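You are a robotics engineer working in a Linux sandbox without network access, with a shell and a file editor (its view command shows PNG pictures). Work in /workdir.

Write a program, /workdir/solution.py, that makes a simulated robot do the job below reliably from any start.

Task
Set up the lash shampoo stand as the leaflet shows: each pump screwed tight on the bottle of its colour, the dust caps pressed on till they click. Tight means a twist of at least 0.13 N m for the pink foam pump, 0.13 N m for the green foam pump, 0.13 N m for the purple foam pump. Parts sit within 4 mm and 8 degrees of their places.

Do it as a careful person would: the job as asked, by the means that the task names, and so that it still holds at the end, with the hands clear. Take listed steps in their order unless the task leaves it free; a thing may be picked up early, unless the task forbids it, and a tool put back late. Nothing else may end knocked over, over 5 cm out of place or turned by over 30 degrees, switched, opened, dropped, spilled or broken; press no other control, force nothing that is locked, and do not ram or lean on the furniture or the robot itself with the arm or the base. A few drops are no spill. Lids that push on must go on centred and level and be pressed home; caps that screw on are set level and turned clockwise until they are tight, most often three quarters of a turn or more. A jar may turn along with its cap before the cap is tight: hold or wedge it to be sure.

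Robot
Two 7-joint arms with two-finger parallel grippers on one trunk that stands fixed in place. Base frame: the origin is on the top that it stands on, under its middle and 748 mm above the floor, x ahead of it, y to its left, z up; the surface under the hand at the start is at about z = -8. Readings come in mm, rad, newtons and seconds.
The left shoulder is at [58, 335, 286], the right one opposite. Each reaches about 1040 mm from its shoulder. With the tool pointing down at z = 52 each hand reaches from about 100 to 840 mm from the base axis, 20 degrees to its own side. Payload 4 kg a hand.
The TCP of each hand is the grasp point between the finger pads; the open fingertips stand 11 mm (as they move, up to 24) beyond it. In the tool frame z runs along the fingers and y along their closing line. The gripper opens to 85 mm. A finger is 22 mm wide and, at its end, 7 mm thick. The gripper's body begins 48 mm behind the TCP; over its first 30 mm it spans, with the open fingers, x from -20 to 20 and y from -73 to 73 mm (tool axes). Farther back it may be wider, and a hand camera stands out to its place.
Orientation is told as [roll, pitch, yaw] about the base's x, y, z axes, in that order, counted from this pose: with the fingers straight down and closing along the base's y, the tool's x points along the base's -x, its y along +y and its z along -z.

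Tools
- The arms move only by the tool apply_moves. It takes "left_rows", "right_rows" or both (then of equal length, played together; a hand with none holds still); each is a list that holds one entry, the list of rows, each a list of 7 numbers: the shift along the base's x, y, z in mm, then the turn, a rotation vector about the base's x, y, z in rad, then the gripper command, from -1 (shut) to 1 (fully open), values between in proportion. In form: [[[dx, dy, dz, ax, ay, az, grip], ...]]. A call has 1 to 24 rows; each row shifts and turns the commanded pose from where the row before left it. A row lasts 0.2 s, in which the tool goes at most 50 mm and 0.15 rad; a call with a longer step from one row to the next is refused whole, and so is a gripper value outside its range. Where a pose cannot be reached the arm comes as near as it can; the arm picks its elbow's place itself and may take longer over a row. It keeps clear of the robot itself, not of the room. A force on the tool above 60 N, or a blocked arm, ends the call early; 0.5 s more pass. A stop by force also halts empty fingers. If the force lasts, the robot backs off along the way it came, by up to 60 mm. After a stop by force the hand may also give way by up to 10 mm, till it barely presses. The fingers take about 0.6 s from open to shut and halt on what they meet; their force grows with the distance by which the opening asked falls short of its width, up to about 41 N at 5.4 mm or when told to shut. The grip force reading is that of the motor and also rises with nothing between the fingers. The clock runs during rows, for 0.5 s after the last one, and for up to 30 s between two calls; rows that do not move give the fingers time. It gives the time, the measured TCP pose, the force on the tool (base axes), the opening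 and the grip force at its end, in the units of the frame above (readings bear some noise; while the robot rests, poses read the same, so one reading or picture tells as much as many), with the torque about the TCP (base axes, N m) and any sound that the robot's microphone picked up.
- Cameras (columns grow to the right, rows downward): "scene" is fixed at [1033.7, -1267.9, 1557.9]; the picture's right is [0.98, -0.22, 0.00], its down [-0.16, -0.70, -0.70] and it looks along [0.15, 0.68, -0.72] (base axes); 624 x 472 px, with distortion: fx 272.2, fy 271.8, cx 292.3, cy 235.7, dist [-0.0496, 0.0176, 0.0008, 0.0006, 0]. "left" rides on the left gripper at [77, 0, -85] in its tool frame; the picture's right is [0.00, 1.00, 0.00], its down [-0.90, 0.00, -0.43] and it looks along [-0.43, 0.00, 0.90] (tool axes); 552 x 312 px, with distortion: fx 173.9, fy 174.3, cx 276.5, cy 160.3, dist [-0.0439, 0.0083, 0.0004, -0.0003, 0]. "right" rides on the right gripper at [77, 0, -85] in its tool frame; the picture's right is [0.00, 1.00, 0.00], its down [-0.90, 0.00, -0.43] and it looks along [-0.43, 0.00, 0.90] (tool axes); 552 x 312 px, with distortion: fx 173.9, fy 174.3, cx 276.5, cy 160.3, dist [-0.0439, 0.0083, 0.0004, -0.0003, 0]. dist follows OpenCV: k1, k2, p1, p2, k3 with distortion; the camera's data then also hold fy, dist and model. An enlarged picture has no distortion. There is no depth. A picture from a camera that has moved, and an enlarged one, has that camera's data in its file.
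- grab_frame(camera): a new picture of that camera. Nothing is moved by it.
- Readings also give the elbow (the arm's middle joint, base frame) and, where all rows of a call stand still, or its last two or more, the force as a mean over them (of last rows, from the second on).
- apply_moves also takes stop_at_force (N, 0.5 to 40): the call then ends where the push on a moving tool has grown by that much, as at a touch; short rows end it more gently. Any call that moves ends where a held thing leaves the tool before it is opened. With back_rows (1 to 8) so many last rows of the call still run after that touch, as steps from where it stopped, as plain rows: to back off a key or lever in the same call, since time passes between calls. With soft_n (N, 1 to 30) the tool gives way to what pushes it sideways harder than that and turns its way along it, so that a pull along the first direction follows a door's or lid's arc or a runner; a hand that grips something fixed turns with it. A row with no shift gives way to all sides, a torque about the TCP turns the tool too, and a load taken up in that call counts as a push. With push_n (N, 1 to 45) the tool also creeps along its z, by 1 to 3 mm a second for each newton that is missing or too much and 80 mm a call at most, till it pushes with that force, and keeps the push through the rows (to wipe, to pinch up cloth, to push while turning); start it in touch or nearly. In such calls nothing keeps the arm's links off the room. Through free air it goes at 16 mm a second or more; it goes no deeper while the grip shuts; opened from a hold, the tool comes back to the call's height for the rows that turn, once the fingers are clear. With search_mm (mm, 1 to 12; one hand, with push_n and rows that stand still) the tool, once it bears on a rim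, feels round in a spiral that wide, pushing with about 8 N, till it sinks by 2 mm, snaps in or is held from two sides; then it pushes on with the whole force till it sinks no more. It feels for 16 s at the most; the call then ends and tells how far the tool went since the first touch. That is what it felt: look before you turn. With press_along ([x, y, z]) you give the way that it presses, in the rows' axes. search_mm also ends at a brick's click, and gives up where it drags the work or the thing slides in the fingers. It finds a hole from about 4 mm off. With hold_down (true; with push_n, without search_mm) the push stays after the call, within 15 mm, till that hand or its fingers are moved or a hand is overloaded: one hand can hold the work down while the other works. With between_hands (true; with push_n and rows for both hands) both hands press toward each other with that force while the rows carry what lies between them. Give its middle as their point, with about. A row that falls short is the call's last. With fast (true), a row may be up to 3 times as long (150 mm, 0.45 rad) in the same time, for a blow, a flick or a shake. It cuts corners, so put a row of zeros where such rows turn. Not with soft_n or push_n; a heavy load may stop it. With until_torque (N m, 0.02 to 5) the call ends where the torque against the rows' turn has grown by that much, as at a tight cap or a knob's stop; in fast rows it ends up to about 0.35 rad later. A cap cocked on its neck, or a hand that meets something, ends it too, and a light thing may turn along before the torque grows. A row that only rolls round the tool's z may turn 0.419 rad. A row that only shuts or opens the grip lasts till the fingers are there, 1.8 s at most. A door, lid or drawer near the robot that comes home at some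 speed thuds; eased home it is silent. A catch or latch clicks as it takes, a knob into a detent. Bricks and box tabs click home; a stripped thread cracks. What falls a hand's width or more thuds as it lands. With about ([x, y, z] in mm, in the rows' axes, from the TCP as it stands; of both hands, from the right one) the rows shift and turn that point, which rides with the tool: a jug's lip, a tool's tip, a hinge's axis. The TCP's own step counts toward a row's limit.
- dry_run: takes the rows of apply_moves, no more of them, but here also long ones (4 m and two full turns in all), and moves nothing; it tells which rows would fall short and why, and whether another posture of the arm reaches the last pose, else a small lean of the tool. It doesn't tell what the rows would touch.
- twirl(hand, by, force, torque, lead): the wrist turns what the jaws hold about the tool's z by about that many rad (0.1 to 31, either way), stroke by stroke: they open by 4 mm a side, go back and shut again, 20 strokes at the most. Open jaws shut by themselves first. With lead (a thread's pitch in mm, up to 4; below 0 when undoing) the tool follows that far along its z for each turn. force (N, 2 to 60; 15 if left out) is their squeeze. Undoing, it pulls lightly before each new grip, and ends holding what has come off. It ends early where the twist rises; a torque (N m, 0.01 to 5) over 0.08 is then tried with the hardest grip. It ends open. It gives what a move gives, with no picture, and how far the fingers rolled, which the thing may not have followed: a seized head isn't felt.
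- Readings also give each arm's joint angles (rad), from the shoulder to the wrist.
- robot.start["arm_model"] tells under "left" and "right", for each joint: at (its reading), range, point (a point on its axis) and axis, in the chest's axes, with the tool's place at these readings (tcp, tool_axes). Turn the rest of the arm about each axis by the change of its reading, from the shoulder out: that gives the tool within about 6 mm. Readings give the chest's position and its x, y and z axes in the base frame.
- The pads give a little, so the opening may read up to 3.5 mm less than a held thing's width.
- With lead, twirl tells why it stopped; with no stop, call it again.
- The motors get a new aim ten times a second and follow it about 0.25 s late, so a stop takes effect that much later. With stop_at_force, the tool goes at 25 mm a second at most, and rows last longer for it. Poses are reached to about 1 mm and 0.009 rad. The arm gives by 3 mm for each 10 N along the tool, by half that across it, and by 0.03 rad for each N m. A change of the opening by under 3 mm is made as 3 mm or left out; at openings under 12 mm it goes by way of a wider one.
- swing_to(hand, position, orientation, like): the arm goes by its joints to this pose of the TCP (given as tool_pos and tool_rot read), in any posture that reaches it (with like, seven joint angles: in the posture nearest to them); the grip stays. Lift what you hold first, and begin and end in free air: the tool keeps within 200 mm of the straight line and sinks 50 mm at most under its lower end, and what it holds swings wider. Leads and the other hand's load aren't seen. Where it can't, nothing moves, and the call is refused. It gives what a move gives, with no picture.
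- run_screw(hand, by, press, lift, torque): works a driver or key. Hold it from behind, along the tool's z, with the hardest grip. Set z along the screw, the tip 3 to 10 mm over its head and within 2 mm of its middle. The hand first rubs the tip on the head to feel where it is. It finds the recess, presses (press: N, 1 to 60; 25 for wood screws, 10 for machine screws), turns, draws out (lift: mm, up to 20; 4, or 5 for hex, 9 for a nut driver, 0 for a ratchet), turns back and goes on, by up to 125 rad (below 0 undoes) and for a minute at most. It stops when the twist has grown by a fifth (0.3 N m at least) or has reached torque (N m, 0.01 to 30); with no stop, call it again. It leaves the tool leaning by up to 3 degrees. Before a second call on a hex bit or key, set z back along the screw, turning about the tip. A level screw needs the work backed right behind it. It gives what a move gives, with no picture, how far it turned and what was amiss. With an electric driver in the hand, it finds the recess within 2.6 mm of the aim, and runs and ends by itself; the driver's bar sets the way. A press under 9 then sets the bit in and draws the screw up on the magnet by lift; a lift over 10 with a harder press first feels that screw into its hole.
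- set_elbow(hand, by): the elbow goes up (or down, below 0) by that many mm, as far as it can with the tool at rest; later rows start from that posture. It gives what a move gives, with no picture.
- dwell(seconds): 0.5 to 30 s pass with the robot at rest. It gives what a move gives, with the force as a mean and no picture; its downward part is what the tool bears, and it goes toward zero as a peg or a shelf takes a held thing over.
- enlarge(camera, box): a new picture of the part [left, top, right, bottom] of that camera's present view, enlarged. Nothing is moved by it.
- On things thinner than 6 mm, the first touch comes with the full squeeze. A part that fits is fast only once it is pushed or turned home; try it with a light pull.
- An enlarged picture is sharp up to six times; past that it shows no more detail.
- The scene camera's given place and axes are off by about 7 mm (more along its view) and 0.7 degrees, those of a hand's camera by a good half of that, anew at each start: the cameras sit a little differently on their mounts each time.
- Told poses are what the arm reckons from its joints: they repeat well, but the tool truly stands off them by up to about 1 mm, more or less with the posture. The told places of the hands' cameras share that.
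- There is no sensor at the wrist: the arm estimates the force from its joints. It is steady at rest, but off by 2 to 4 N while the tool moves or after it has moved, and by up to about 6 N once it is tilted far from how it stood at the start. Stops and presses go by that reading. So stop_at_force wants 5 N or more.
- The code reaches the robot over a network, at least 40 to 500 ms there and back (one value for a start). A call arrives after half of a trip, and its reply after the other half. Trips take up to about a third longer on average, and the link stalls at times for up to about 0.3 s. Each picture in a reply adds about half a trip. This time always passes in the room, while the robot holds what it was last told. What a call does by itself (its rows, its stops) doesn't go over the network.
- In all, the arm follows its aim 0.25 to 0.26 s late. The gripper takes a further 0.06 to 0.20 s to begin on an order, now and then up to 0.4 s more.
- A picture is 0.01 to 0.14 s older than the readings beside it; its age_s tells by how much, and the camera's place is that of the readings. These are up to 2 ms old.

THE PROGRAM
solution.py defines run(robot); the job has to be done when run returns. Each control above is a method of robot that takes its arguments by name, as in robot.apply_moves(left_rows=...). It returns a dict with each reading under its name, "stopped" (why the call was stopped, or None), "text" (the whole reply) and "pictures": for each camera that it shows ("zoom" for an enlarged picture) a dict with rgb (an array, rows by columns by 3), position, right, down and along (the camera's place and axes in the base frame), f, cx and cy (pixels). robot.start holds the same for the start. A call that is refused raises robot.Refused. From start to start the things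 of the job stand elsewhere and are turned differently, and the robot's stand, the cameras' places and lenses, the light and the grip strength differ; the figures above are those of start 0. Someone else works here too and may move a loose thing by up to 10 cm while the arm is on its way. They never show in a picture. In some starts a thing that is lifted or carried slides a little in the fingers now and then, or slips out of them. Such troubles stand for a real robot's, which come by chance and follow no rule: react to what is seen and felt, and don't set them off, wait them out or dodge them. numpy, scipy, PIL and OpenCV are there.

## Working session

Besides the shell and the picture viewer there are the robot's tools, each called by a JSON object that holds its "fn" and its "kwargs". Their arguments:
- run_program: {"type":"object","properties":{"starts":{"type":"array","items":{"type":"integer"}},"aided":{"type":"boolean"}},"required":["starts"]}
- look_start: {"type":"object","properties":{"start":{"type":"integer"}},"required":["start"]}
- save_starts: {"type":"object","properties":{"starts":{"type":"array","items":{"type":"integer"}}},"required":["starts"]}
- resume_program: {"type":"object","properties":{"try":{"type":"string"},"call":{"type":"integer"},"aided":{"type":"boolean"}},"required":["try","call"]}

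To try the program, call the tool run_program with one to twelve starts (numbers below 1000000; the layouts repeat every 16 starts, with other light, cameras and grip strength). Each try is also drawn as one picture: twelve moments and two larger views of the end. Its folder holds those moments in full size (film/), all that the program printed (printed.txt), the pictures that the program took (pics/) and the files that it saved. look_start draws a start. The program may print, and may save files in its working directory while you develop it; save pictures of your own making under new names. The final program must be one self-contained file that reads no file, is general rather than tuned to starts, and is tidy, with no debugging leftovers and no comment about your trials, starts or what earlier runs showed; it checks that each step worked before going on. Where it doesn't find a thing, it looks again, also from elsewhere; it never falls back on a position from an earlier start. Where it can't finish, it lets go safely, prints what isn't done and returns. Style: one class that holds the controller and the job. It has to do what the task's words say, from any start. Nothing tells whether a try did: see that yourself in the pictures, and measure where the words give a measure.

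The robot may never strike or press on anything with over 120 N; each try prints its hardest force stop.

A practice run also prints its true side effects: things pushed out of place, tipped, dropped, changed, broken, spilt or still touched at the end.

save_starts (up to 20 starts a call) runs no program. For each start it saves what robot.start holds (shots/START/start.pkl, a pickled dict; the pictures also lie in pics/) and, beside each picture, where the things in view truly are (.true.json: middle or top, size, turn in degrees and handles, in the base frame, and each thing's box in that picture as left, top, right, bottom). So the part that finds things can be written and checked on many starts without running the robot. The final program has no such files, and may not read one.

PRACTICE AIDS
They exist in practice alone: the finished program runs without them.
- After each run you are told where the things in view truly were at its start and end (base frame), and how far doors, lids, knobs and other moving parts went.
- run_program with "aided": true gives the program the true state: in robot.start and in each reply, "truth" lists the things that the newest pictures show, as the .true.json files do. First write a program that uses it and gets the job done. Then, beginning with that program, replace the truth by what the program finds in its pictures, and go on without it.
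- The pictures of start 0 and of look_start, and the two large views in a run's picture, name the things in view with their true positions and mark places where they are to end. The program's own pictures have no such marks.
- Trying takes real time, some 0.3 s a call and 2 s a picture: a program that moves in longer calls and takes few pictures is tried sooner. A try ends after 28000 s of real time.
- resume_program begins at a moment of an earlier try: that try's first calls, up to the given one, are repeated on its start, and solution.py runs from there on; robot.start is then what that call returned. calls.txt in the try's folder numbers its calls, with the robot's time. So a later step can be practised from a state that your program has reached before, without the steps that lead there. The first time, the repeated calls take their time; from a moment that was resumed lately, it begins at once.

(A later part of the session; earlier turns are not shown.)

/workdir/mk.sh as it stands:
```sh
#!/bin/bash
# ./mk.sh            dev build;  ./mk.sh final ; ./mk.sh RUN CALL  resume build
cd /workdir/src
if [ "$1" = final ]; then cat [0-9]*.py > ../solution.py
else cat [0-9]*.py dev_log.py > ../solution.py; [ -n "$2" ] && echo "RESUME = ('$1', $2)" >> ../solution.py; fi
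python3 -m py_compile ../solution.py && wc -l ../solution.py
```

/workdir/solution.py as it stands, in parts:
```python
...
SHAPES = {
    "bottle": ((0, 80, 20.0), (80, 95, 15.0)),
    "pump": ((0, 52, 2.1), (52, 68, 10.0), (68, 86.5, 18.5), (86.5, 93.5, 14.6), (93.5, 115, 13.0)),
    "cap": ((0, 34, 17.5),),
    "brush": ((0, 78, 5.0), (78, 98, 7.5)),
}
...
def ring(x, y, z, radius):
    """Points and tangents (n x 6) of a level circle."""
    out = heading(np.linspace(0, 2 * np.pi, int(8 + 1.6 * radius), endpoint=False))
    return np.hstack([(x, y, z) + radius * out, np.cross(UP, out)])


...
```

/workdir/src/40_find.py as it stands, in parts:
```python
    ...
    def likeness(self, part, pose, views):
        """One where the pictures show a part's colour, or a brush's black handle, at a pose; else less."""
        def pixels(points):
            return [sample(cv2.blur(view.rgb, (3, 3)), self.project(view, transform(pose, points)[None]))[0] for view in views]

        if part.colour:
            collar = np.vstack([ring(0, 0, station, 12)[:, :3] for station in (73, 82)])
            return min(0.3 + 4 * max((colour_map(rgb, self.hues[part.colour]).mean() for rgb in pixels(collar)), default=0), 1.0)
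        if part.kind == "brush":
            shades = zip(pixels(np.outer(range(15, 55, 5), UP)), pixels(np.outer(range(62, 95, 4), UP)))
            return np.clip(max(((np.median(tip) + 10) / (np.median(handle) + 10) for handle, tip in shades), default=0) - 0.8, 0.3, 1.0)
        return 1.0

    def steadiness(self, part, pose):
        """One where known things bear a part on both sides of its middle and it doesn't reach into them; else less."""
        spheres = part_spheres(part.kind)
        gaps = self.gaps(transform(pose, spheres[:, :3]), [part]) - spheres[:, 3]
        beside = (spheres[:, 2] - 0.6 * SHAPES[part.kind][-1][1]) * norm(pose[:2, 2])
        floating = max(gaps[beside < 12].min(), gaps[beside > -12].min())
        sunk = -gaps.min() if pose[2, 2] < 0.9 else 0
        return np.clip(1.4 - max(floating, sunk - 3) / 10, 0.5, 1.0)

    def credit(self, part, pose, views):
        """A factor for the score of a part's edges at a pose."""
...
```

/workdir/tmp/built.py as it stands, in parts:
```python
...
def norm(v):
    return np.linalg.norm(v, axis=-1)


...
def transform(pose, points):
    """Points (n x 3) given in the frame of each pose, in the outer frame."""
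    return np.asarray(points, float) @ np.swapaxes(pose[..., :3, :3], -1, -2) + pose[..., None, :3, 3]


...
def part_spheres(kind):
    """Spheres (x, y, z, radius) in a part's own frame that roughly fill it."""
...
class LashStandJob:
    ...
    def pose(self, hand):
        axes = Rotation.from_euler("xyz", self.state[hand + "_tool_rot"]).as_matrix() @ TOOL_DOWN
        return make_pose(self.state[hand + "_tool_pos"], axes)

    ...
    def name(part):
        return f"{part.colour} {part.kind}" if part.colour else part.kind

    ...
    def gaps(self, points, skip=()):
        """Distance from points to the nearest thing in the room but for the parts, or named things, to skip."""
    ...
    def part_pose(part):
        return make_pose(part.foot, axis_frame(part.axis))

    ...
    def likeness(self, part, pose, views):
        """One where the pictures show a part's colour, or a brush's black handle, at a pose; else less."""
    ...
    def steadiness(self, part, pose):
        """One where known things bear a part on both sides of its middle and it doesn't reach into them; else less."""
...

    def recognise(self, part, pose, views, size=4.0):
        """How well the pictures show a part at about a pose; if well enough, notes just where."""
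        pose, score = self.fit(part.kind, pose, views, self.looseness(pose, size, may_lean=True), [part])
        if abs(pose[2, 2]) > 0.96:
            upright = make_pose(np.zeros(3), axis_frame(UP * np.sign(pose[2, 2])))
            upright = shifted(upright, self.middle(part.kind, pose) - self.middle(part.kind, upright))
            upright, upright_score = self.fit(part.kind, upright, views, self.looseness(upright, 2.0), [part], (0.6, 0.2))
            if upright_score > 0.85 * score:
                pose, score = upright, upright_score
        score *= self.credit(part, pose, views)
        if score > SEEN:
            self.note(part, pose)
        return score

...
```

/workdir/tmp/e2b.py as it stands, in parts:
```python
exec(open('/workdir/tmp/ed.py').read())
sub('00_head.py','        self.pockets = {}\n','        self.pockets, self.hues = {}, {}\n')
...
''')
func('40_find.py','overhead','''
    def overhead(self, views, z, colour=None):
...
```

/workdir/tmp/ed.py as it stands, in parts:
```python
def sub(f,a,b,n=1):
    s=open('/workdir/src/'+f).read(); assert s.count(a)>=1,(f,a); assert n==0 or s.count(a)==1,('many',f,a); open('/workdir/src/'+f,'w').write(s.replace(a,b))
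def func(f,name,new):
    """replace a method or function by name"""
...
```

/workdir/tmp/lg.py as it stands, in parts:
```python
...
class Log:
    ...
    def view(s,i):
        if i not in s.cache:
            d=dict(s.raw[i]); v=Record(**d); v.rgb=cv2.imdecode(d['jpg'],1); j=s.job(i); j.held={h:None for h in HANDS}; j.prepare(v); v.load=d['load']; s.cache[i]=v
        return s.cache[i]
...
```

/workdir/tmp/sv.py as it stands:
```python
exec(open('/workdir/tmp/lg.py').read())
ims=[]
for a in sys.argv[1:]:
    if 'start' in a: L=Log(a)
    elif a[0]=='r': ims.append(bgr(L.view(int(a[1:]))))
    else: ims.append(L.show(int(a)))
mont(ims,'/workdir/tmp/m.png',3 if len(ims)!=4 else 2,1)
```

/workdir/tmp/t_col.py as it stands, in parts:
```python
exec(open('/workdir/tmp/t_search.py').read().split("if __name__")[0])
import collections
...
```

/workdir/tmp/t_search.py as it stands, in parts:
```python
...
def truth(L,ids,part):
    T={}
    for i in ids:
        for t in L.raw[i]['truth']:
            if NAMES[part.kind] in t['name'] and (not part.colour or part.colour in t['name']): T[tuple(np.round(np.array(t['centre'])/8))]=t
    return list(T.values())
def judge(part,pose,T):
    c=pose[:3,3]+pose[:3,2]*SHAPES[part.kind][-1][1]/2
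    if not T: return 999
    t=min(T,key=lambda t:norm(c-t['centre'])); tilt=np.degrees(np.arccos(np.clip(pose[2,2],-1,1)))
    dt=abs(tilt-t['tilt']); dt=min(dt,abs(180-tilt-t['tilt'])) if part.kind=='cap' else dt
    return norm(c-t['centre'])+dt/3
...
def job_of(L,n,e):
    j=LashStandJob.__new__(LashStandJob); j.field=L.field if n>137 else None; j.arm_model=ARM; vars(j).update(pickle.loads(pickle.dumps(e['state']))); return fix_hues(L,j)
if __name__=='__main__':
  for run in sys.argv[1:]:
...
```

```bash
cd /workdir && cat > tmp/t_rec.py <<'E'
src=open('/workdir/tmp/t_search.py').read(); exec(src[:src.index('if __name__')])
for run in sys.argv[1:]:
    L=Log(run); c=0
    for tag,n,e in L.ev:
        if tag!='recognise': continue
        j=job_of(L,n,e); part=j.parts[e['part']]
        views=[L.view(i) for i in e['views']]; got=[]
        cr=j.credit; j.credit=lambda part,pose,views: got.append((pose,j.likeness(part,pose,views),j.steadiness(part,pose))) or got[-1][1]*got[-1][2]
        s=j.recognise(part,e['pose'],views,e['size']); pose,l,st=got[0]; err=judge(part,pose,truth(L,e['views'],part)); c+=1
        if (err<8 and (l*st<0.98 or s<0.27)) or (err>8 and s>0.12): print(run,n,j.name(part),e['size'],f's {s:.2f} like {l:.2f} steady {st:.2f} err {err:.0f} z {pose[2,2]:.2f} seat {part.seat is not None}',flush=True)
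        if len(L.cache)>40: L.cache={}
    print(run,c,L.hues)
E
(timeout 560 python3 tmp/t_rec.py 034_start72 034_start66 034_start67 034_start68 > tmp/o1.txt 2>&1 &  timeout 560 python3 tmp/t_rec.py 034_start65 034_start69 034_start71 034_start73 034_start79 > tmp/o2.txt 2>&1; wait); cat tmp/o1.txt tmp/o2.txt
```

```text
034_start72 148 cap 2.0 s 0.23 like 1.00 steady 1.00 err 1 z 1.00 seat False
034_start72 310 pink pump 4.0 s 0.12 like 1.00 steady 0.74 err 24 z 0.46 seat False
034_start72 426 pink pump 4.0 s 0.13 like 1.00 steady 0.50 err 19 z 0.27 seat False
034_start72 426 cap 2.0 s 0.27 like 1.00 steady 1.00 err 1 z 1.00 seat False
034_start72 625 pink pump 4.0 s 0.26 like 1.00 steady 0.50 err 1 z -0.00 seat False
034_start72 678 cap 2.0 s 0.27 like 1.00 steady 1.00 err 1 z 1.00 seat False
034_start72 1238 cap 4.0 s 0.26 like 1.00 steady 1.00 err 1 z 1.00 seat False
034_start72 1284 cap 4.0 s 0.27 like 1.00 steady 1.00 err 0 z 1.00 seat False
034_start72 1436 brush 4.0 s 0.20 like 0.47 steady 1.00 err 0 z 1.00 seat False
034_start72 56 {'pink': np.float32(0.37153113), 'green': np.float32(-2.4404438), 'purple': np.float32(1.0610751)}
034_start66 305 purple pump 2.0 s 0.07 like 1.00 steady 1.00 err 7 z -0.05 seat False
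034_start66 468 pink pump 4.0 s 0.26 like 1.00 steady 1.00 err 1 z 1.00 seat False
034_start66 564 pink pump 4.0 s 0.26 like 1.00 steady 1.00 err 2 z 1.00 seat True
034_start66 568 cap 2.0 s 0.26 like 1.00 steady 1.00 err 2 z 1.00 seat False
034_start66 755 cap 4.0 s 0.27 like 1.00 steady 1.00 err 1 z 1.00 seat False
034_start66 806 cap 4.0 s 0.26 like 1.00 steady 1.00 err 1 z 1.00 seat False
034_start66 924 cap 4.0 s 0.27 like 1.00 steady 1.00 err 1 z 1.00 seat True
034_start66 37 {'pink': np.float32(0.2631326), 'green': np.float32(-2.2222457), 'purple': np.float32(0.889771)}
034_start67 979 cap 4.0 s 0.27 like 1.00 steady 1.00 err 3 z 1.00 seat False
034_start67 1036 brush 4.0 s 0.25 like 0.62 steady 1.00 err 1 z 1.00 seat False
034_start67 1080 brush 4.0 s 0.25 like 0.63 steady 1.00 err 1 z 1.00 seat False
034_start67 31 {'pink': np.float32(0.14510842), 'green': np.float32(-2.3459451), 'purple': np.float32(0.903052)}
034_start68 383 purple pump 2.0 s 0.24 like 1.00 steady 0.80 err 2 z -0.35 seat False
034_start68 529 purple pump 2.0 s 0.35 like 1.00 steady 0.93 err 1 z -0.35 seat False
034_start68 632 purple pump 4.0 s 0.34 like 1.00 steady 0.88 err 1 z -0.35 seat False
034_start68 879 cap 4.0 s 0.26 like 1.00 steady 1.00 err 0 z 1.00 seat False
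034_start68 36 {'pink': np.float32(0.16774686), 'green': np.float32(-2.275922), 'purple': np.float32(0.8477233)}
034_start65 155 green pump 4.0 s 0.16 like 1.00 steady 0.79 err 463 z 0.16 seat False
034_start65 167 cap 4.0 s 0.13 like 1.00 steady 1.00 err 379 z 1.00 seat False
034_start65 186 green bottle 2.0 s 0.16 like 0.30 steady 1.00 err 2 z 1.00 seat False
034_start65 318 green pump 4.0 s 0.16 like 1.00 steady 0.95 err 465 z 0.03 seat False
034_start65 1220 cap 4.0 s 0.25 like 1.00 steady 1.00 err 2 z 1.00 seat False
034_start65 1354 brush 4.0 s 0.28 like 0.76 steady 1.00 err 1 z 1.00 seat False
034_start65 1390 brush 4.0 s 0.22 like 0.60 steady 1.00 err 1 z 1.00 seat False
034_start65 55 {'pink': np.float32(0.3225967), 'green': np.float32(-2.2559586), 'purple': np.float32(0.9323216)}
034_start69 959 cap 4.0 s 0.27 like 1.00 steady 1.00 err 1 z 1.00 seat False
034_start69 38 {'pink': np.float32(0.22744794), 'green': np.float32(-2.299697), 'purple': np.float32(0.93460226)}
034_start71 323 purple pump 4.0 s 0.36 like 0.97 steady 1.00 err 1 z 1.00 seat False
034_start71 805 cap 4.0 s 0.27 like 1.00 steady 1.00 err 0 z 1.00 seat False
034_start71 840 cap 4.0 s 0.24 like 1.00 steady 1.00 err 1 z 1.00 seat False
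034_start71 875 cap 4.0 s 0.27 like 1.00 steady 1.00 err 1 z 1.00 seat False
034_start71 891 cap 4.0 s 0.18 like 1.00 steady 1.00 err 4 z 1.00 seat False
034_start71 988 cap 4.0 s 0.25 like 1.00 steady 1.00 err 1 z 1.00 seat False
034_start71 47 {'pink': np.float32(0.3209956), 'green': np.float32(-2.2183), 'purple': np.float32(0.9428378)}
034_start73 1004 brush 4.0 s 0.21 like 0.44 steady 1.00 err 2 z 1.00 seat False
034_start73 36 {'pink': np.float32(0.2645068), 'green': np.float32(-2.309803), 'purple': np.float32(0.98454016)}
034_start79 320 pink pump 4.0 s 0.24 like 1.00 steady 1.00 err 1 z 1.00 seat False
034_start79 956 cap 4.0 s 0.26 like 1.00 steady 1.00 err 2 z 1.00 seat False
034_start79 972 cap 4.0 s 0.27 like 1.00 steady 1.00 err 1 z 1.00 seat True
034_start79 1056 brush 4.0 s 0.25 like 0.55 steady 1.00 err 1 z 1.00 seat False
034_start79 35 {'pink': np.float32(0.1959042), 'green': np.float32(-2.3670332), 'purple': np.float32(0.97526556)}
```

```bash
cd /workdir && cat > tmp/t1.py <<'E'
src=open('/workdir/tmp/t_search.py').read(); exec(src[:src.index('if __name__')])
for run,N in (('034_start72',625),('034_start68',383)):
  L=Log(run)
  for tag,n,e in L.ev:
    if tag=='recognise' and n==N:
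        j=job_of(L,n,e); part=j.parts[e['part']]
        if part.kind!='pump': continue
        views=[L.view(i) for i in e['views']]; print(j.name(part),j.recognise(part,e['pose'],views,e['size']),e['views'])
        pose=j.part_pose(part); sp=part_spheres('pump'); P=transform(pose,sp[:,:3]); print(sp[:,2]); print(P[:,2]-j.table)
        print(j.gaps(P,[part])-sp[:,3]); print(j.gaps(P,j.parts)-sp[:,3]); print([(j.name(p),p.seen_at) for p in j.parts if p.foot is not None and norm(p.seen_at-part.seen_at)<70])
E
python3 tmp/t1.py
```

```text
pink pump 0.26011121790658065 [623, 625]
[  2.1   11.66  21.22  30.78  40.34  49.9   60.    77.25  90.   104.25]
[24.3  24.28 24.25 24.23 24.21 24.18 24.16 24.11 24.08 24.04]
[ 16.2   16.18  16.15  12.85   7.99  -0.13 -10.29 -17.24 -16.09  -6.93]
[16.2  16.18 16.15 16.13 16.11 16.08  8.16 -0.39  3.48  5.04]
[('pink pump', array([642.55, 280.78,  15.64])), ('green pump', array([657.48, 261.99,  16.4 ]))]
green pump 0.03369385066365444 [623, 625]
[  2.1   11.66  21.22  30.78  40.34  49.9   60.    77.25  90.   104.25]
[25.61 25.51 25.4  25.3  25.2  25.09 24.98 24.8  24.66 24.5 ]
[ 17.51  17.41  17.3   17.2   17.1   16.99   2.95 -13.89 -18.03 -15.71]
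[17.51 17.41 17.3  17.2  17.1  16.99  8.98  0.3   4.06  5.5 ]
[('pink pump', array([642.54, 280.78,  15.63])), ('green pump', array([657.48, 261.99,  16.4 ]))]
pink pump 0.5080146260752303 [381, 383]
[  2.1   11.66  21.22  30.78  40.34  49.9   60.    77.25  90.   104.25]
[24.68 24.71 24.73 24.76 24.78 24.81 24.83 24.87 24.91 24.94]
[16.58 16.61 16.63 16.66 16.68 16.71  8.83  0.37  4.31  5.94]
[16.58 16.61 16.63 16.66 16.68 16.71  8.83  0.37  4.31  5.94]
[('pink pump', array([548.72, 362.12,  22.61]))]
green pump 0.4213209227962158 [381, 383]
[  2.1   11.66  21.22  30.78  40.34  49.9   60.    77.25  90.   104.25]
[24.65 24.71 24.76 24.82 24.87 24.92 24.98 25.08 25.15 25.23]
[16.55 16.61 16.66 16.72 16.77 16.82  8.98  0.58  4.55  6.23]
[16.55 16.61 16.66 16.72 16.77 16.82  8.98  0.58  4.55  6.23]
[('green pump', array([566.97, 442.66,  22.79]))]
purple pump 0.23886350008483856 [381, 383]
[  2.1   11.66  21.22  30.78  40.34  49.9   60.    77.25  90.   104.25]
[51.45 48.13 44.82 41.5  38.18 34.86 31.36 25.38 20.95 16.01]
[11.97  9.48  6.98  4.48  1.98  2.    2.88  0.88 -2.22 -8.98]
[11.97  9.48  6.98  4.48  1.98  2.    2.88  0.88 -2.22 -8.98]
[('purple pump', array([434.67, 325.36,  26.  ]))]
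```

```bash
cd /workdir && cat > tmp/e3.py <<'E'
exec(open('/workdir/tmp/ed.py').read())
func('40_find.py','steadiness','''
    def steadiness(self, part, pose):
        """One where known things bear a part on both sides of its middle and it doesn't reach into them; else less."""
        spheres = part_spheres(part.kind)
        gaps, from_fixed = (self.gaps(transform(pose, spheres[:, :3]), skip) - spheres[:, 3] for skip in ([part], self.parts))
        beside = (spheres[:, 2] - 0.6 * SHAPES[part.kind][-1][1]) * norm(pose[:2, 2])
        floating = max(gaps[beside < 12].min(), gaps[beside > -12].min())
        sunk = -from_fixed.min() if pose[2, 2] < 0.9 else 0
        return np.clip(1.4 - max(floating, sunk - 6) / 10, 0.5, 1.0)
''')
sub('40_find.py','''        if part.kind == "brush":
            shades''','''        if part.kind == "brush" and pose[2, 2] < 0.9:
            shades''')
sub('40_find.py',"or a brush's black handle","or a lying brush's black handle")
sub('40_find.py','''            collar = np.vstack([ring(0, 0, station, 12)[:, :3] for station in (73, 82)])''','''            collar = np.vstack([ring(0, 0, station, 12)[:, :3] for station in ((73, 82) if part.kind == "pump" else (19, 73, 86))])''')
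E
python3 tmp/e3.py; python3 tmp/sv.py 034_start65 r184 r186; ./mk.sh; echo "DROPS = 0.4" >> solution.py
```

```text
1968 ../solution.py
```

View /workdir/tmp/m.png

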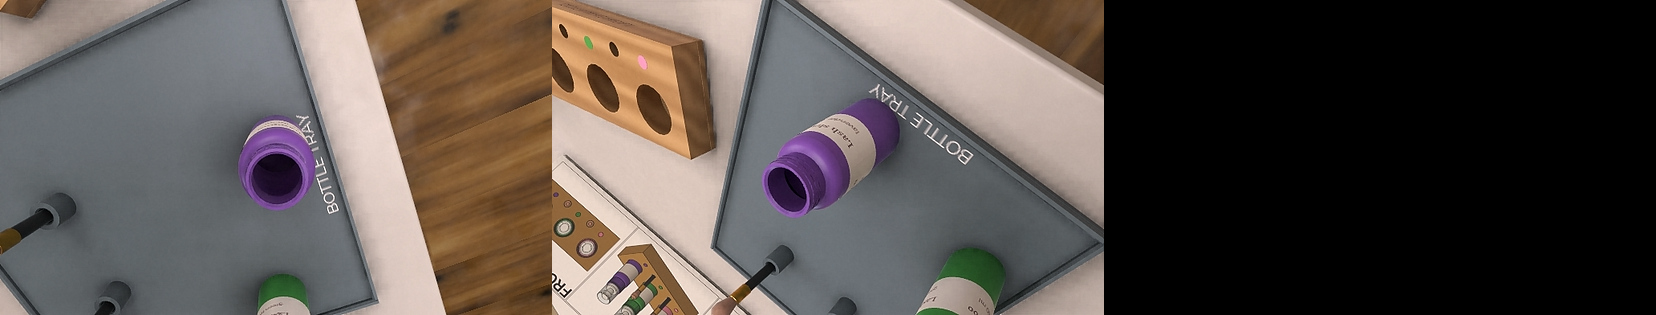

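{"fn": "run_program", "kwargs": {"starts": [80,81,82,84,86,88,90,92,94], "aided": true}}

```text
start 80: the program ran to its end; ended at 2789 s after 2001 calls; force stops 0; side effects: none; picture: runs/035_start80/film.png
truly, at the start (base frame, mm): foamer stand middle [460.0, -53.0, 8.0], turned -64.0 degrees; pink foamer bottle middle [366.0, -166.0, 45.0], turned 146.0 degrees; green foamer bottle middle [418.0, -305.0, 45.0], turned 46.0 degrees; purple foamer bottle middle [239.0, -175.0, 45.0], turned -148.0 degrees; cleansing brush middle [252.0, -246.0, 47.0], turned 49.0 degrees; cleansing brush middle [305.0, -186.0, 47.0], turned 49.0 degrees; pink foam pump middle [751.0, 383.0, 10.0], turned 25.0 degrees; clear dust cap middle [645.0, 1.0, 9.0], turned 4.0 degrees; green foam pump middle [561.0, 364.0, 10.0], turned 131.0 degrees; clear dust cap middle [742.0, 120.0, 15.0], turned 68.0 degrees; purple foam pump middle [641.0, 204.0, 16.0], turned -23.0 degrees; clear dust cap middle [781.0, 159.0, 15.0], turned 126.0 degrees; lash shampoo stand leaflet middle [253.0, 150.0, 124.0], turned 43.0 degrees; bottle tray middle [324.0, -255.0, 7.0], turned 49.0 degrees; pump tray middle [673.0, 182.0, 33.0], turned 48.0 degrees
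truly, at the end (base frame, mm): foamer stand middle [460.0, -52.0, 8.0], turned -64.0 degrees; pink foamer bottle middle [441.0, 15.0, 47.0], turned -142.0 degrees; green foamer bottle middle [472.0, -47.0, 47.0], turned 31.0 degrees; purple foamer bottle middle [501.0, -109.0, 47.0], turned -44.0 degrees; cleansing brush middle [252.0, -246.0, 47.0], turned 49.0 degrees; cleansing brush middle [305.0, -186.0, 47.0], turned 49.0 degrees; pink foam pump middle [441.0, 15.0, 69.0], turned 151.0 degrees; green foam pump middle [472.0, -47.0, 69.0], turned -30.0 degrees; clear dust cap middle [742.0, 120.0, 15.0], turned 68.0 degrees; purple foam pump middle [501.0, -109.0, 73.0], turned -164.0 degrees; clear dust cap middle [781.0, 159.0, 15.0], turned 126.0 degrees; pink staff t-shirt middle [344.0, 597.0, 40.0], its own corners (two of the hem, then the upper outer ends) [[420.0, 541.0, 0.0], [324.0, 590.0, -2.0], [490.0, 640.0, 8.0], [356.0, 507.0, -2.0]], the middle of its top edge [283.0, 695.0, 1.0], 12% lying open; linen tub middle [353.0, 620.0, 34.0], turned 48.0 degrees
truly, parts that move: blonde brow powder case lid turns from 0 (shut) to 105 (open) degrees: -0 at the start, -0 to -0 on the way, -0 at the end; rose blush compact lid turns from 0 (shut) to 105 (open) degrees: -0 at the start, -0 to -0 on the way, -0 at the end; nude eye palette lid turns from 0 (shut) to 105 (open) degrees: 105 at the start, 105 to 105 on the way, 105 at the end
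Not done: purple pump, brush, brush, cap, cap, cap. setbacks 13 MB 354

start 81: the program ran to its end; ended at 2170 s after 1403 calls; force stops 0; side effects: none; picture: runs/035_start81/film.png
truly, at the start (base frame, mm): foamer stand middle [489.0, -35.0, 11.0], turned 59.0 degrees; pink foamer bottle middle [155.0, -199.0, 48.0], turned 99.0 degrees; green foamer bottle middle [265.0, -316.0, 48.0], turned 75.0 degrees; purple foamer bottle middle [377.0, -270.0, 48.0], turned 168.0 degrees; cleansing brush middle [221.0, -186.0, 50.0], turned 41.0 degrees; cleansing brush middle [282.0, -134.0, 50.0], turned 41.0 degrees; pink foam pump middle [761.0, 317.0, 13.0], turned 125.0 degrees; clear dust cap middle [674.0, 139.0, 18.0], turned -29.0 degrees; green foam pump middle [688.0, 246.0, 27.0], turned 177.0 degrees; clear dust cap middle [720.0, 98.0, 18.0], turned 145.0 degrees; purple foam pump middle [602.0, 109.0, 19.0], turned -55.0 degrees; clear dust cap middle [816.0, 165.0, 18.0], turned -150.0 degrees; bottle tray middle [291.0, -206.0, 10.0], turned 41.0 degrees; lash shampoo stand leaflet middle [233.0, 162.0, 128.0], turned 41.0 degrees; pump tray middle [695.0, 199.0, 36.0], turned 43.0 degrees
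truly, at the end (base frame, mm): foamer stand middle [488.0, -35.0, 11.0], turned 59.0 degrees; pink foamer bottle middle [442.0, -88.0, 50.0], turned 105.0 degrees; green foamer bottle middle [476.0, -30.0, 50.0], turned 69.0 degrees; purple foamer bottle middle [511.0, 29.0, 50.0], turned 141.0 degrees; cleansing brush middle [529.0, -20.0, 52.0], turned -103.0 degrees; cleansing brush middle [494.0, -78.0, 52.0], turned -148.0 degrees; pink foam pump middle [442.0, -88.0, 72.0], turned 112.0 degrees; clear dust cap middle [442.0, -88.0, 118.0], turned -40.0 degrees; green foam pump middle [476.0, -30.0, 72.0], turned 61.0 degrees; clear dust cap middle [476.0, -30.0, 118.0], turned 144.0 degrees; purple foam pump middle [511.0, 29.0, 72.0], turned 55.0 degrees; clear dust cap middle [511.0, 29.0, 118.0], turned -170.0 degrees; pink staff t-shirt middle [403.0, 641.0, 44.0], its own corners (two of the hem, then the upper outer ends) [[474.0, 578.0, 3.0], [382.0, 636.0, 1.0], [552.0, 672.0, 12.0], [408.0, 550.0, 1.0]], the middle of its top edge [351.0, 743.0, 5.0], 12% lying open; linen tub middle [414.0, 662.0, 37.0], turned 43.0 degrees
truly, parts that move: blonde brow powder case lid turns from 0 (shut) to 105 (open) degrees: -0 at the start, -0 to -0 on the way, -0 at the end; rose blush compact lid turns from 0 (shut) to 105 (open) degrees: -0 at the start, -0 to -0 on the way, -0 at the end; nude eye palette lid turns from 0 (shut) to 105 (open) degrees: 105 at the start, 105 to 105 on the way, 105 at the end
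The stand is set up. setbacks 8 MB 341

start 82: the program ran to its end; ended at 1600 s after 771 calls; force stops 0; side effects: none; picture: runs/035_start82/film.png
truly, at the start (base frame, mm): foamer stand middle [495.0, -71.0, 10.0], turned -39.0 degrees; pink foamer bottle middle [345.0, -245.0, 47.0], turned -162.0 degrees; green foamer bottle middle [206.0, -334.0, 47.0], turned 145.0 degrees; purple foamer bottle middle [428.0, -294.0, 47.0], turned 52.0 degrees; pink foam pump middle [706.0, 290.0, 19.0], turned 79.0 degrees; clear dust cap middle [702.0, -31.0, 17.0], turned -81.0 degrees; green foam pump middle [605.0, 181.0, 18.0], turned -31.0 degrees; clear dust cap middle [754.0, 49.0, 17.0], turned 45.0 degrees; purple foam pump middle [619.0, 32.0, 18.0], turned 38.0 degrees; lash shampoo stand leaflet middle [298.0, 104.0, 126.0], turned 45.0 degrees; pump tray middle [712.0, 92.0, 35.0], turned 45.0 degrees; bottle tray middle [297.0, -305.0, 9.0], turned 45.0 degrees; pink staff t-shirt middle [422.0, 557.0, 42.0], its own corners (two of the hem, then the upper outer ends) [[492.0, 495.0, 2.0], [401.0, 552.0, 0.0], [571.0, 588.0, 10.0], [426.0, 466.0, 0.0]], the middle of its top edge [369.0, 659.0, 3.0], 12% lying open; linen tub middle [433.0, 579.0, 36.0], turned 43.0 degrees
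truly, at the end (base frame, mm): foamer stand middle [495.0, -71.0, 10.0], turned -39.0 degrees; pink foamer bottle middle [450.0, -19.0, 49.0], turned -172.0 degrees; green foamer bottle middle [254.0, -200.0, 47.0], turned -56.0 degrees; purple foamer bottle middle [556.0, -105.0, 49.0], turned 45.0 degrees; cleansing brush middle [226.0, -291.0, 49.0], turned 45.0 degrees; cleansing brush middle [283.0, -234.0, 49.0], turned 45.0 degrees; pink foam pump middle [706.0, 290.0, 19.0], turned 79.0 degrees; clear dust cap middle [702.0, -31.0, 17.0], turned -81.0 degrees; green foam pump middle [605.0, 181.0, 18.0], turned -31.0 degrees; clear dust cap middle [754.0, 49.0, 17.0], turned 45.0 degrees; purple foam pump middle [619.0, 32.0, 18.0], turned 38.0 degrees; clear dust cap middle [833.0, 55.0, 17.0], turned 142.0 degrees; bottle tray middle [297.0, -305.0, 9.0], turned 45.0 degrees; lash shampoo stand leaflet middle [298.0, 104.0, 126.0], turned 45.0 degrees
truly, parts that move: rose blush compact lid turns from 0 (shut) to 105 (open) degrees: 17.2 at the start, 17.2 to 17.2 on the way, 17.2 at the end; blonde brow powder case lid turns from 0 (shut) to 105 (open) degrees: -0 at the start, -0 to -0 on the way, -0 at the end; nude eye palette lid turns from 0 (shut) to 105 (open) degrees: 99.3 at the start, 99.3 to 99.3 on the way, 99.3 at the end
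Not done: green bottle, pink pump, green pump, purple pump, brush, brush, cap, cap, cap. setbacks 13 MB 343

start 84: the program ran to its end; ended at 2144 s after 1156 calls; force stops 0; side effects: foamer cap is still touched; picture: runs/035_start84/film.png
truly, at the start (base frame, mm): foamer stand middle [514.0, 90.0, 14.0], turned -112.0 degrees; pink foamer bottle middle [531.0, -129.0, 51.0], turned 40.0 degrees; green foamer bottle middle [473.0, -237.0, 51.0], turned 85.0 degrees; purple foamer bottle middle [530.0, -298.0, 51.0], turned -151.0 degrees; cleansing brush middle [433.0, -226.0, 53.0], turned 82.0 degrees; cleansing brush middle [445.0, -147.0, 53.0], turned 82.0 degrees; pink foam pump middle [537.0, 360.0, 22.0], turned 33.0 degrees; clear dust cap middle [649.0, 330.0, 21.0], turned 59.0 degrees; green foam pump middle [557.0, 437.0, 22.0], turned 55.0 degrees; clear dust cap middle [661.0, 403.0, 21.0], turned -93.0 degrees; purple foam pump middle [445.0, 322.0, 31.0], turned 82.0 degrees; clear dust cap middle [664.0, 475.0, 21.0], turned -88.0 degrees; pump tray middle [557.0, 420.0, 39.0], turned 84.0 degrees; bottle tray middle [499.0, -195.0, 13.0], turned 82.0 degrees; lash shampoo stand leaflet middle [252.0, 198.0, 130.0], turned 84.0 degrees; rose blush compact lid middle [550.0, 858.0, 133.0], turned to -0.0 degrees (shut 0.0, open 105.0)
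truly, at the end (base frame, mm): foamer stand middle [566.0, 24.0, 14.0], turned -150.0 degrees; pink foamer bottle middle [541.0, 13.0, 284.0], turned 77.0 degrees; green foamer bottle middle [570.0, 14.0, 53.0], turned 106.0 degrees; purple foamer bottle middle [512.0, -21.0, 53.0], turned -133.0 degrees; cleansing brush middle [433.0, -226.0, 53.0], turned 82.0 degrees; cleansing brush middle [445.0, -147.0, 53.0], turned 82.0 degrees; pink foam pump middle [549.0, 13.0, 304.0], turned 166.0 degrees; clear dust cap middle [743.0, 389.0, 15.0], turned 139.0 degrees; green foam pump middle [570.0, 14.0, 75.0], turned -1.0 degrees; clear dust cap middle [661.0, 403.0, 21.0], turned -93.0 degrees; purple foam pump middle [512.0, -21.0, 75.0], turned 134.0 degrees; clear dust cap middle [566.0, 13.0, 347.0], turned -60.0 degrees; bottle tray middle [499.0, -195.0, 13.0], turned 82.0 degrees
truly, parts that move: rose blush compact lid turns from 0 (shut) to 105 (open) degrees: -0 at the start, -0 to -0 on the way, -0 at the end; nude eye palette lid turns from 0 (shut) to 105 (open) degrees: 95.3 at the start, 95.3 to 95.3 on the way, 95.3 at the end; blonde brow powder case lid turns from 0 (shut) to 105 (open) degrees: -0 at the start, -0 to -0 on the way, -0 at the end
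Not done: brush, brush, cap, cap. setbacks 15 MB 346

start 86: the program ran to its end; ended at 4060 s after 2379 calls; force stops 0; side effects: none; picture: runs/035_start86/film.png
truly, at the start (base frame, mm): foamer stand middle [440.0, -3.0, 7.0], turned -43.0 degrees; pink foamer bottle middle [306.0, -283.0, 45.0], turned 37.0 degrees; green foamer bottle middle [424.0, -213.0, 45.0], turned 131.0 degrees; purple foamer bottle middle [175.0, -166.0, 45.0], turned -45.0 degrees; cleansing brush middle [239.0, -153.0, 46.0], turned 41.0 degrees; cleansing brush middle [299.0, -100.0, 46.0], turned 41.0 degrees; pink foam pump middle [484.0, 111.0, 17.0], turned -120.0 degrees; clear dust cap middle [668.0, 92.0, 14.0], turned 42.0 degrees; green foam pump middle [526.0, 208.0, 21.0], turned -116.0 degrees; clear dust cap middle [722.0, 167.0, 14.0], turned 8.0 degrees; purple foam pump middle [740.0, -3.0, 17.0], turned -21.0 degrees; clear dust cap middle [793.0, 141.0, 14.0], turned -92.0 degrees; lash shampoo stand leaflet middle [292.0, 183.0, 124.0], turned 42.0 degrees; bottle tray middle [309.0, -172.0, 6.0], turned 41.0 degrees; pump tray middle [681.0, 185.0, 32.0], turned 42.0 degrees
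truly, at the end (base frame, mm): foamer stand middle [441.0, -3.0, 7.0], turned -43.0 degrees; pink foamer bottle middle [399.0, 53.0, 47.0], turned 3.0 degrees; green foamer bottle middle [449.0, 6.0, 47.0], turned 172.0 degrees; purple foamer bottle middle [498.0, -41.0, 47.0], turned -103.0 degrees; cleansing brush middle [239.0, -153.0, 46.0], turned 41.0 degrees; cleansing brush middle [299.0, -100.0, 46.0], turned 41.0 degrees; pink foam pump middle [399.0, 53.0, 73.0], turned -171.0 degrees; clear dust cap middle [668.0, 92.0, 14.0], turned 42.0 degrees; green foam pump middle [449.0, 6.0, 69.0], turned -53.0 degrees; clear dust cap middle [722.0, 167.0, 14.0], turned 8.0 degrees; purple foam pump middle [498.0, -41.0, 69.0], turned -66.0 degrees; clear dust cap middle [793.0, 141.0, 14.0], turned -92.0 degrees; pink staff t-shirt middle [378.0, 621.0, 40.0], its own corners (two of the hem, then the upper outer ends) [[449.0, 558.0, 0.0], [357.0, 615.0, -2.0], [527.0, 652.0, 8.0], [383.0, 529.0, -3.0]], the middle of its top edge [325.0, 723.0, 1.0], 12% lying open; linen tub middle [389.0, 642.0, 34.0], turned 44.0 degrees; lash shampoo stand leaflet middle [292.0, 183.0, 124.0], turned 42.0 degrees
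truly, parts that move: rose blush compact lid turns from 0 (shut) to 105 (open) degrees: -0 at the start, -0 to -0 on the way, -0 at the end; blonde brow powder case lid turns from 0 (shut) to 105 (open) degrees: -0 at the start, -0 to -0 on the way, -0 at the end; nude eye palette lid turns from 0 (shut) to 105 (open) degrees: 101.2 at the start, 101.2 to 101.2 on the way, 101.2 at the end
Not done: pink pump, brush, brush, cap, cap, cap. setbacks 15 MB 339

start 88: the program ran to its end; ended at 2147 s after 1301 calls; force stops 0; side effects: none; picture: runs/035_start88/film.png
truly, at the start (base frame, mm): foamer stand middle [434.0, 20.0, 8.0], turned 105.0 degrees; pink foamer bottle middle [305.0, -201.0, 45.0], turned 36.0 degrees; green foamer bottle middle [142.0, -154.0, 45.0], turned 24.0 degrees; purple foamer bottle middle [289.0, -328.0, 45.0], turned 51.0 degrees; cleansing brush middle [173.0, -201.0, 47.0], turned 51.0 degrees; pink foam pump middle [612.0, 299.0, 23.0], turned -69.0 degrees; clear dust cap middle [624.0, 125.0, 15.0], turned 61.0 degrees; green foam pump middle [657.0, 251.0, 16.0], turned -3.0 degrees; clear dust cap middle [622.0, 24.0, 9.0], turned 139.0 degrees; purple foam pump middle [783.0, 145.0, 23.0], turned 173.0 degrees; clear dust cap middle [736.0, 171.0, 15.0], turned -17.0 degrees; lash shampoo stand leaflet middle [261.0, 206.0, 124.0], turned 44.0 degrees; bottle tray middle [245.0, -207.0, 7.0], turned 51.0 degrees; pump tray middle [663.0, 226.0, 33.0], turned 50.0 degrees
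truly, at the end (base frame, mm): foamer stand middle [425.0, 46.0, 8.0], turned 104.0 degrees; pink foamer bottle middle [430.0, -27.0, 49.0], turned 33.0 degrees; green foamer bottle middle [418.0, 29.0, 59.0], turned 23.0 degrees; purple foamer bottle middle [397.0, 109.0, 47.0], turned -135.0 degrees; cleansing brush middle [173.0, -201.0, 47.0], turned 51.0 degrees; cleansing brush middle [222.0, -138.0, 47.0], turned 51.0 degrees; pink foam pump middle [430.0, -29.0, 70.0], turned 25.0 degrees; clear dust cap middle [652.0, 343.0, 15.0], turned 70.0 degrees; green foam pump middle [421.0, 21.0, 79.0], turned -132.0 degrees; clear dust cap middle [426.0, 3.0, 121.0], turned 154.0 degrees; purple foam pump middle [397.0, 109.0, 69.0], turned 10.0 degrees; clear dust cap middle [430.0, -35.0, 116.0], turned -29.0 degrees; pink staff t-shirt middle [324.0, 651.0, 40.0], its own corners (two of the hem, then the upper outer ends) [[398.0, 592.0, 0.0], [303.0, 645.0, -2.0], [472.0, 689.0, 8.0], [333.0, 560.0, -2.0]], the middle of its top edge [267.0, 751.0, 1.0], 12% lying open; linen tub middle [334.0, 673.0, 34.0], turned 46.0 degrees; lash shampoo stand leaflet middle [261.0, 206.0, 124.0], turned 44.0 degrees
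truly, parts that move: blonde brow powder case lid turns from 0 (shut) to 105 (open) degrees: -0 at the start, -0 to -0 on the way, -0 at the end; rose blush compact lid turns from 0 (shut) to 105 (open) degrees: 13.5 at the start, 13.5 to 13.5 on the way, 13.5 at the end; nude eye palette lid turns from 0 (shut) to 105 (open) degrees: 95.5 at the start, 95.5 to 95.5 on the way, 95.5 at the end
Not done: brush, brush, cap. setbacks 15 MB 357

start 90: the program ran to its end; ended at 2249 s after 1170 calls; force stops 0; side effects: foamer bottle purple is still touched; foamer pump purple is still touched; picture: runs/035_start90/film.png
truly, at the start (base frame, mm): foamer stand middle [502.0, -58.0, 15.0], turned 26.0 degrees; pink foamer bottle middle [322.0, -404.0, 52.0], turned -12.0 degrees; green foamer bottle middle [342.0, -182.0, 52.0], turned 20.0 degrees; purple foamer bottle middle [419.0, -324.0, 52.0], turned 59.0 degrees; cleansing brush middle [255.0, -287.0, 54.0], turned 46.0 degrees; cleansing brush middle [310.0, -229.0, 54.0], turned 46.0 degrees; pink foam pump middle [710.0, 343.0, 26.0], turned -58.0 degrees; clear dust cap middle [807.0, 126.0, 22.0], turned -67.0 degrees; green foam pump middle [688.0, 132.0, 23.0], turned -80.0 degrees; clear dust cap middle [713.0, -31.0, 16.0], turned -124.0 degrees; purple foam pump middle [777.0, 228.0, 21.0], turned 162.0 degrees; clear dust cap middle [774.0, 57.0, 22.0], turned 6.0 degrees; lash shampoo stand leaflet middle [291.0, 135.0, 131.0], turned 45.0 degrees; bottle tray middle [326.0, -299.0, 14.0], turned 46.0 degrees; pump tray middle [714.0, 165.0, 40.0], turned 48.0 degrees
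truly, at the end (base frame, mm): foamer stand middle [449.0, -117.0, 15.0], turned 48.0 degrees; pink foamer bottle middle [395.0, -169.0, 60.0], turned 4.0 degrees; green foamer bottle middle [439.0, -109.0, 54.0], turned 35.0 degrees; purple foamer bottle middle [417.0, -158.0, 323.0], turned 132.0 degrees; cleansing brush middle [247.0, -298.0, 54.0], turned 49.0 degrees; cleansing brush middle [300.0, -239.0, 54.0], turned 48.0 degrees; pink foam pump middle [395.0, -174.0, 81.0], turned -115.0 degrees; clear dust cap middle [806.0, 126.0, 22.0], turned -67.0 degrees; green foam pump middle [439.0, -109.0, 76.0], turned 110.0 degrees; clear dust cap middle [706.0, -106.0, 16.0], turned -61.0 degrees; purple foam pump middle [403.0, -160.0, 340.0], turned 3.0 degrees; clear dust cap middle [772.0, 58.0, 22.0], turned 5.0 degrees; bottle tray middle [318.0, -308.0, 14.0], turned 48.0 degrees; lash shampoo stand leaflet middle [291.0, 135.0, 131.0], turned 45.0 degrees
truly, parts that move: blonde brow powder case lid turns from 0 (shut) to 105 (open) degrees: -0 at the start, -0 to -0 on the way, -0 at the end; rose blush compact lid turns from 0 (shut) to 105 (open) degrees: 6.6 at the start, 6.6 to 6.6 on the way, 6.6 at the end; nude eye palette lid turns from 0 (shut) to 105 (open) degrees: 100.2 at the start, 100.2 to 100.2 on the way, 100.2 at the end
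Not done: brush, brush, cap, cap, cap. setbacks 15 MB 340

start 92: the program ran to its end; ended at 4810 s after 2746 calls; force stops 3, the hardest at 82 N; side effects: none; picture: runs/035_start92/film.png
truly, at the start (base frame, mm): foamer stand middle [518.0, -36.0, 11.0], turned 103.0 degrees; pink foamer bottle middle [349.0, -198.0, 48.0], turned 159.0 degrees; green foamer bottle middle [291.0, -375.0, 48.0], turned 66.0 degrees; purple foamer bottle middle [366.0, -333.0, 48.0], turned 25.0 degrees; pink foam pump middle [687.0, 276.0, 19.0], turned -133.0 degrees; clear dust cap middle [699.0, 71.0, 18.0], turned -175.0 degrees; green foam pump middle [942.0, 353.0, 13.0], turned 101.0 degrees; clear dust cap middle [717.0, 4.0, 18.0], turned 127.0 degrees; purple foam pump middle [742.0, 319.0, 13.0], turned 170.0 degrees; clear dust cap middle [823.0, 149.0, 18.0], turned 4.0 degrees; lash shampoo stand leaflet middle [299.0, 147.0, 127.0], turned 40.0 degrees; bottle tray middle [290.0, -258.0, 10.0], turned 45.0 degrees; pump tray middle [745.0, 137.0, 36.0], turned 38.0 degrees
truly, at the end (base frame, mm): foamer stand middle [464.0, 129.0, 11.0], turned 98.0 degrees; pink foamer bottle middle [784.0, 85.0, 21.0], turned -45.0 degrees; green foamer bottle middle [451.0, 127.0, 50.0], turned 174.0 degrees; purple foamer bottle middle [444.0, 194.0, 50.0], turned 84.0 degrees; cleansing brush middle [487.0, 167.0, 52.0], turned 20.0 degrees; cleansing brush middle [496.0, 100.0, 52.0], turned 67.0 degrees; pink foam pump middle [800.0, 101.0, 21.0], turned 135.0 degrees; clear dust cap middle [834.0, 135.0, 20.0], turned 104.0 degrees; green foam pump middle [451.0, 127.0, 72.0], turned -44.0 degrees; clear dust cap middle [451.0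, 127.0, 118.0], turned 170.0 degrees; purple foam pump middle [444.0, 194.0, 72.0], turned 90.0 degrees; clear dust cap middle [444.0, 194.0, 118.0], turned -140.0 degrees; pink staff t-shirt middle [483.0, 599.0, 43.0], its own corners (two of the hem, then the upper outer ends) [[548.0, 532.0, 3.0], [461.0, 596.0, 1.0], [634.0, 618.0, 12.0], [480.0, 508.0, 1.0]], the middle of its top edge [438.0, 705.0, 5.0], 12% lying open; linen tub middle [495.0, 620.0, 37.0], turned 39.0 degrees; lash shampoo stand leaflet middle [278.0, 224.0, 127.0], turned 51.0 degrees; bottle tray middle [290.0, -257.0, 10.0], turned 45.0 degrees
truly, parts that move: blonde brow powder case lid turns from 0 (shut) to 105 (open) degrees: -0 at the start, -0 to -0 on the way, -0 at the end; rose blush compact lid turns from 0 (shut) to 105 (open) degrees: 17.7 at the start, 17.7 to 17.7 on the way, 17.7 at the end; nude eye palette lid turns from 0 (shut) to 105 (open) degrees: 94.3 at the start, 94.3 to 94.3 on the way, 94.3 at the end
The stand is set up. setbacks 19 MB 349

start 94: the program ran to its end; ended at 2242 s after 1330 calls; force stops 0; side effects: none; picture: runs/035_start94/film.png
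truly, at the start (base frame, mm): foamer stand middle [477.0, -63.0, 8.0], turned -48.0 degrees; pink foamer bottle middle [353.0, -209.0, 46.0], turned 54.0 degrees; green foamer bottle middle [272.0, -140.0, 46.0], turned -142.0 degrees; purple foamer bottle middle [198.0, -234.0, 46.0], turned -149.0 degrees; cleansing brush middle [275.0, -209.0, 47.0], turned 54.0 degrees; pink foam pump middle [610.0, 263.0, 16.0], turned -123.0 degrees; clear dust cap middle [641.0, 68.0, 9.0], turned 86.0 degrees; green foam pump middle [676.0, 355.0, 17.0], turned -5.0 degrees; clear dust cap middle [701.0, 16.0, 9.0], turned 73.0 degrees; purple foam pump middle [808.0, 408.0, 11.0], turned -119.0 degrees; clear dust cap middle [794.0, 213.0, 15.0], turned -72.0 degrees; lash shampoo stand leaflet middle [286.0, 128.0, 125.0], turned 51.0 degrees; bottle tray middle [300.0, -276.0, 7.0], turned 54.0 degrees; pump tray middle [698.0, 210.0, 33.0], turned 50.0 degrees
truly, at the end (base frame, mm): foamer stand middle [477.0, -64.0, 8.0], turned -48.0 degrees; pink foamer bottle middle [441.0, -6.0, 48.0], turned 43.0 degrees; green foamer bottle middle [486.0, -56.0, 48.0], turned -95.0 degrees; purple foamer bottle middle [532.0, -107.0, 48.0], turned -132.0 degrees; cleansing brush middle [433.0, -57.0, 49.0], turned 101.0 degrees; cleansing brush middle [482.0, -106.0, 49.0], turned -99.0 degrees; pink foam pump middle [441.0, -6.0, 69.0], turned -134.0 degrees; clear dust cap middle [532.0, -107.0, 115.0], turned 95.0 degrees; green foam pump middle [486.0, -56.0, 69.0], turned 75.0 degrees; clear dust cap middle [441.0, -6.0, 115.0], turned 140.0 degrees; purple foam pump middle [532.0, -107.0, 69.0], turned -29.0 degrees; clear dust cap middle [486.0, -56.0, 115.0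], turned -146.0 degrees; pink staff t-shirt middle [356.0, 615.0, 41.0], its own corners (two of the hem, then the upper outer ends) [[433.0, 561.0, 0.0], [335.0, 607.0, -1.0], [500.0, 663.0, 9.0], [371.0, 524.0, -2.0]], the middle of its top edge [291.0, 710.0, 2.0], 12% lying open; linen tub middle [364.0, 637.0, 35.0], turned 50.0 degrees; bottle tray middle [300.0, -276.0, 7.0], turned 54.0 degrees
truly, parts that move: blonde brow powder case lid turns from 0 (shut) to 105 (open) degrees: -0 at the start, -0 to -0 on the way, -0 at the end; rose blush compact lid turns from 0 (shut) to 105 (open) degrees: -0 at the start, -0 to -0 on the way, -0 at the end; nude eye palette lid turns from 0 (shut) to 105 (open) degrees: 97.4 at the start, 97.4 to 97.4 on the way, 97.4 at the end
The stand is set up. setbacks 7 MB 339
```

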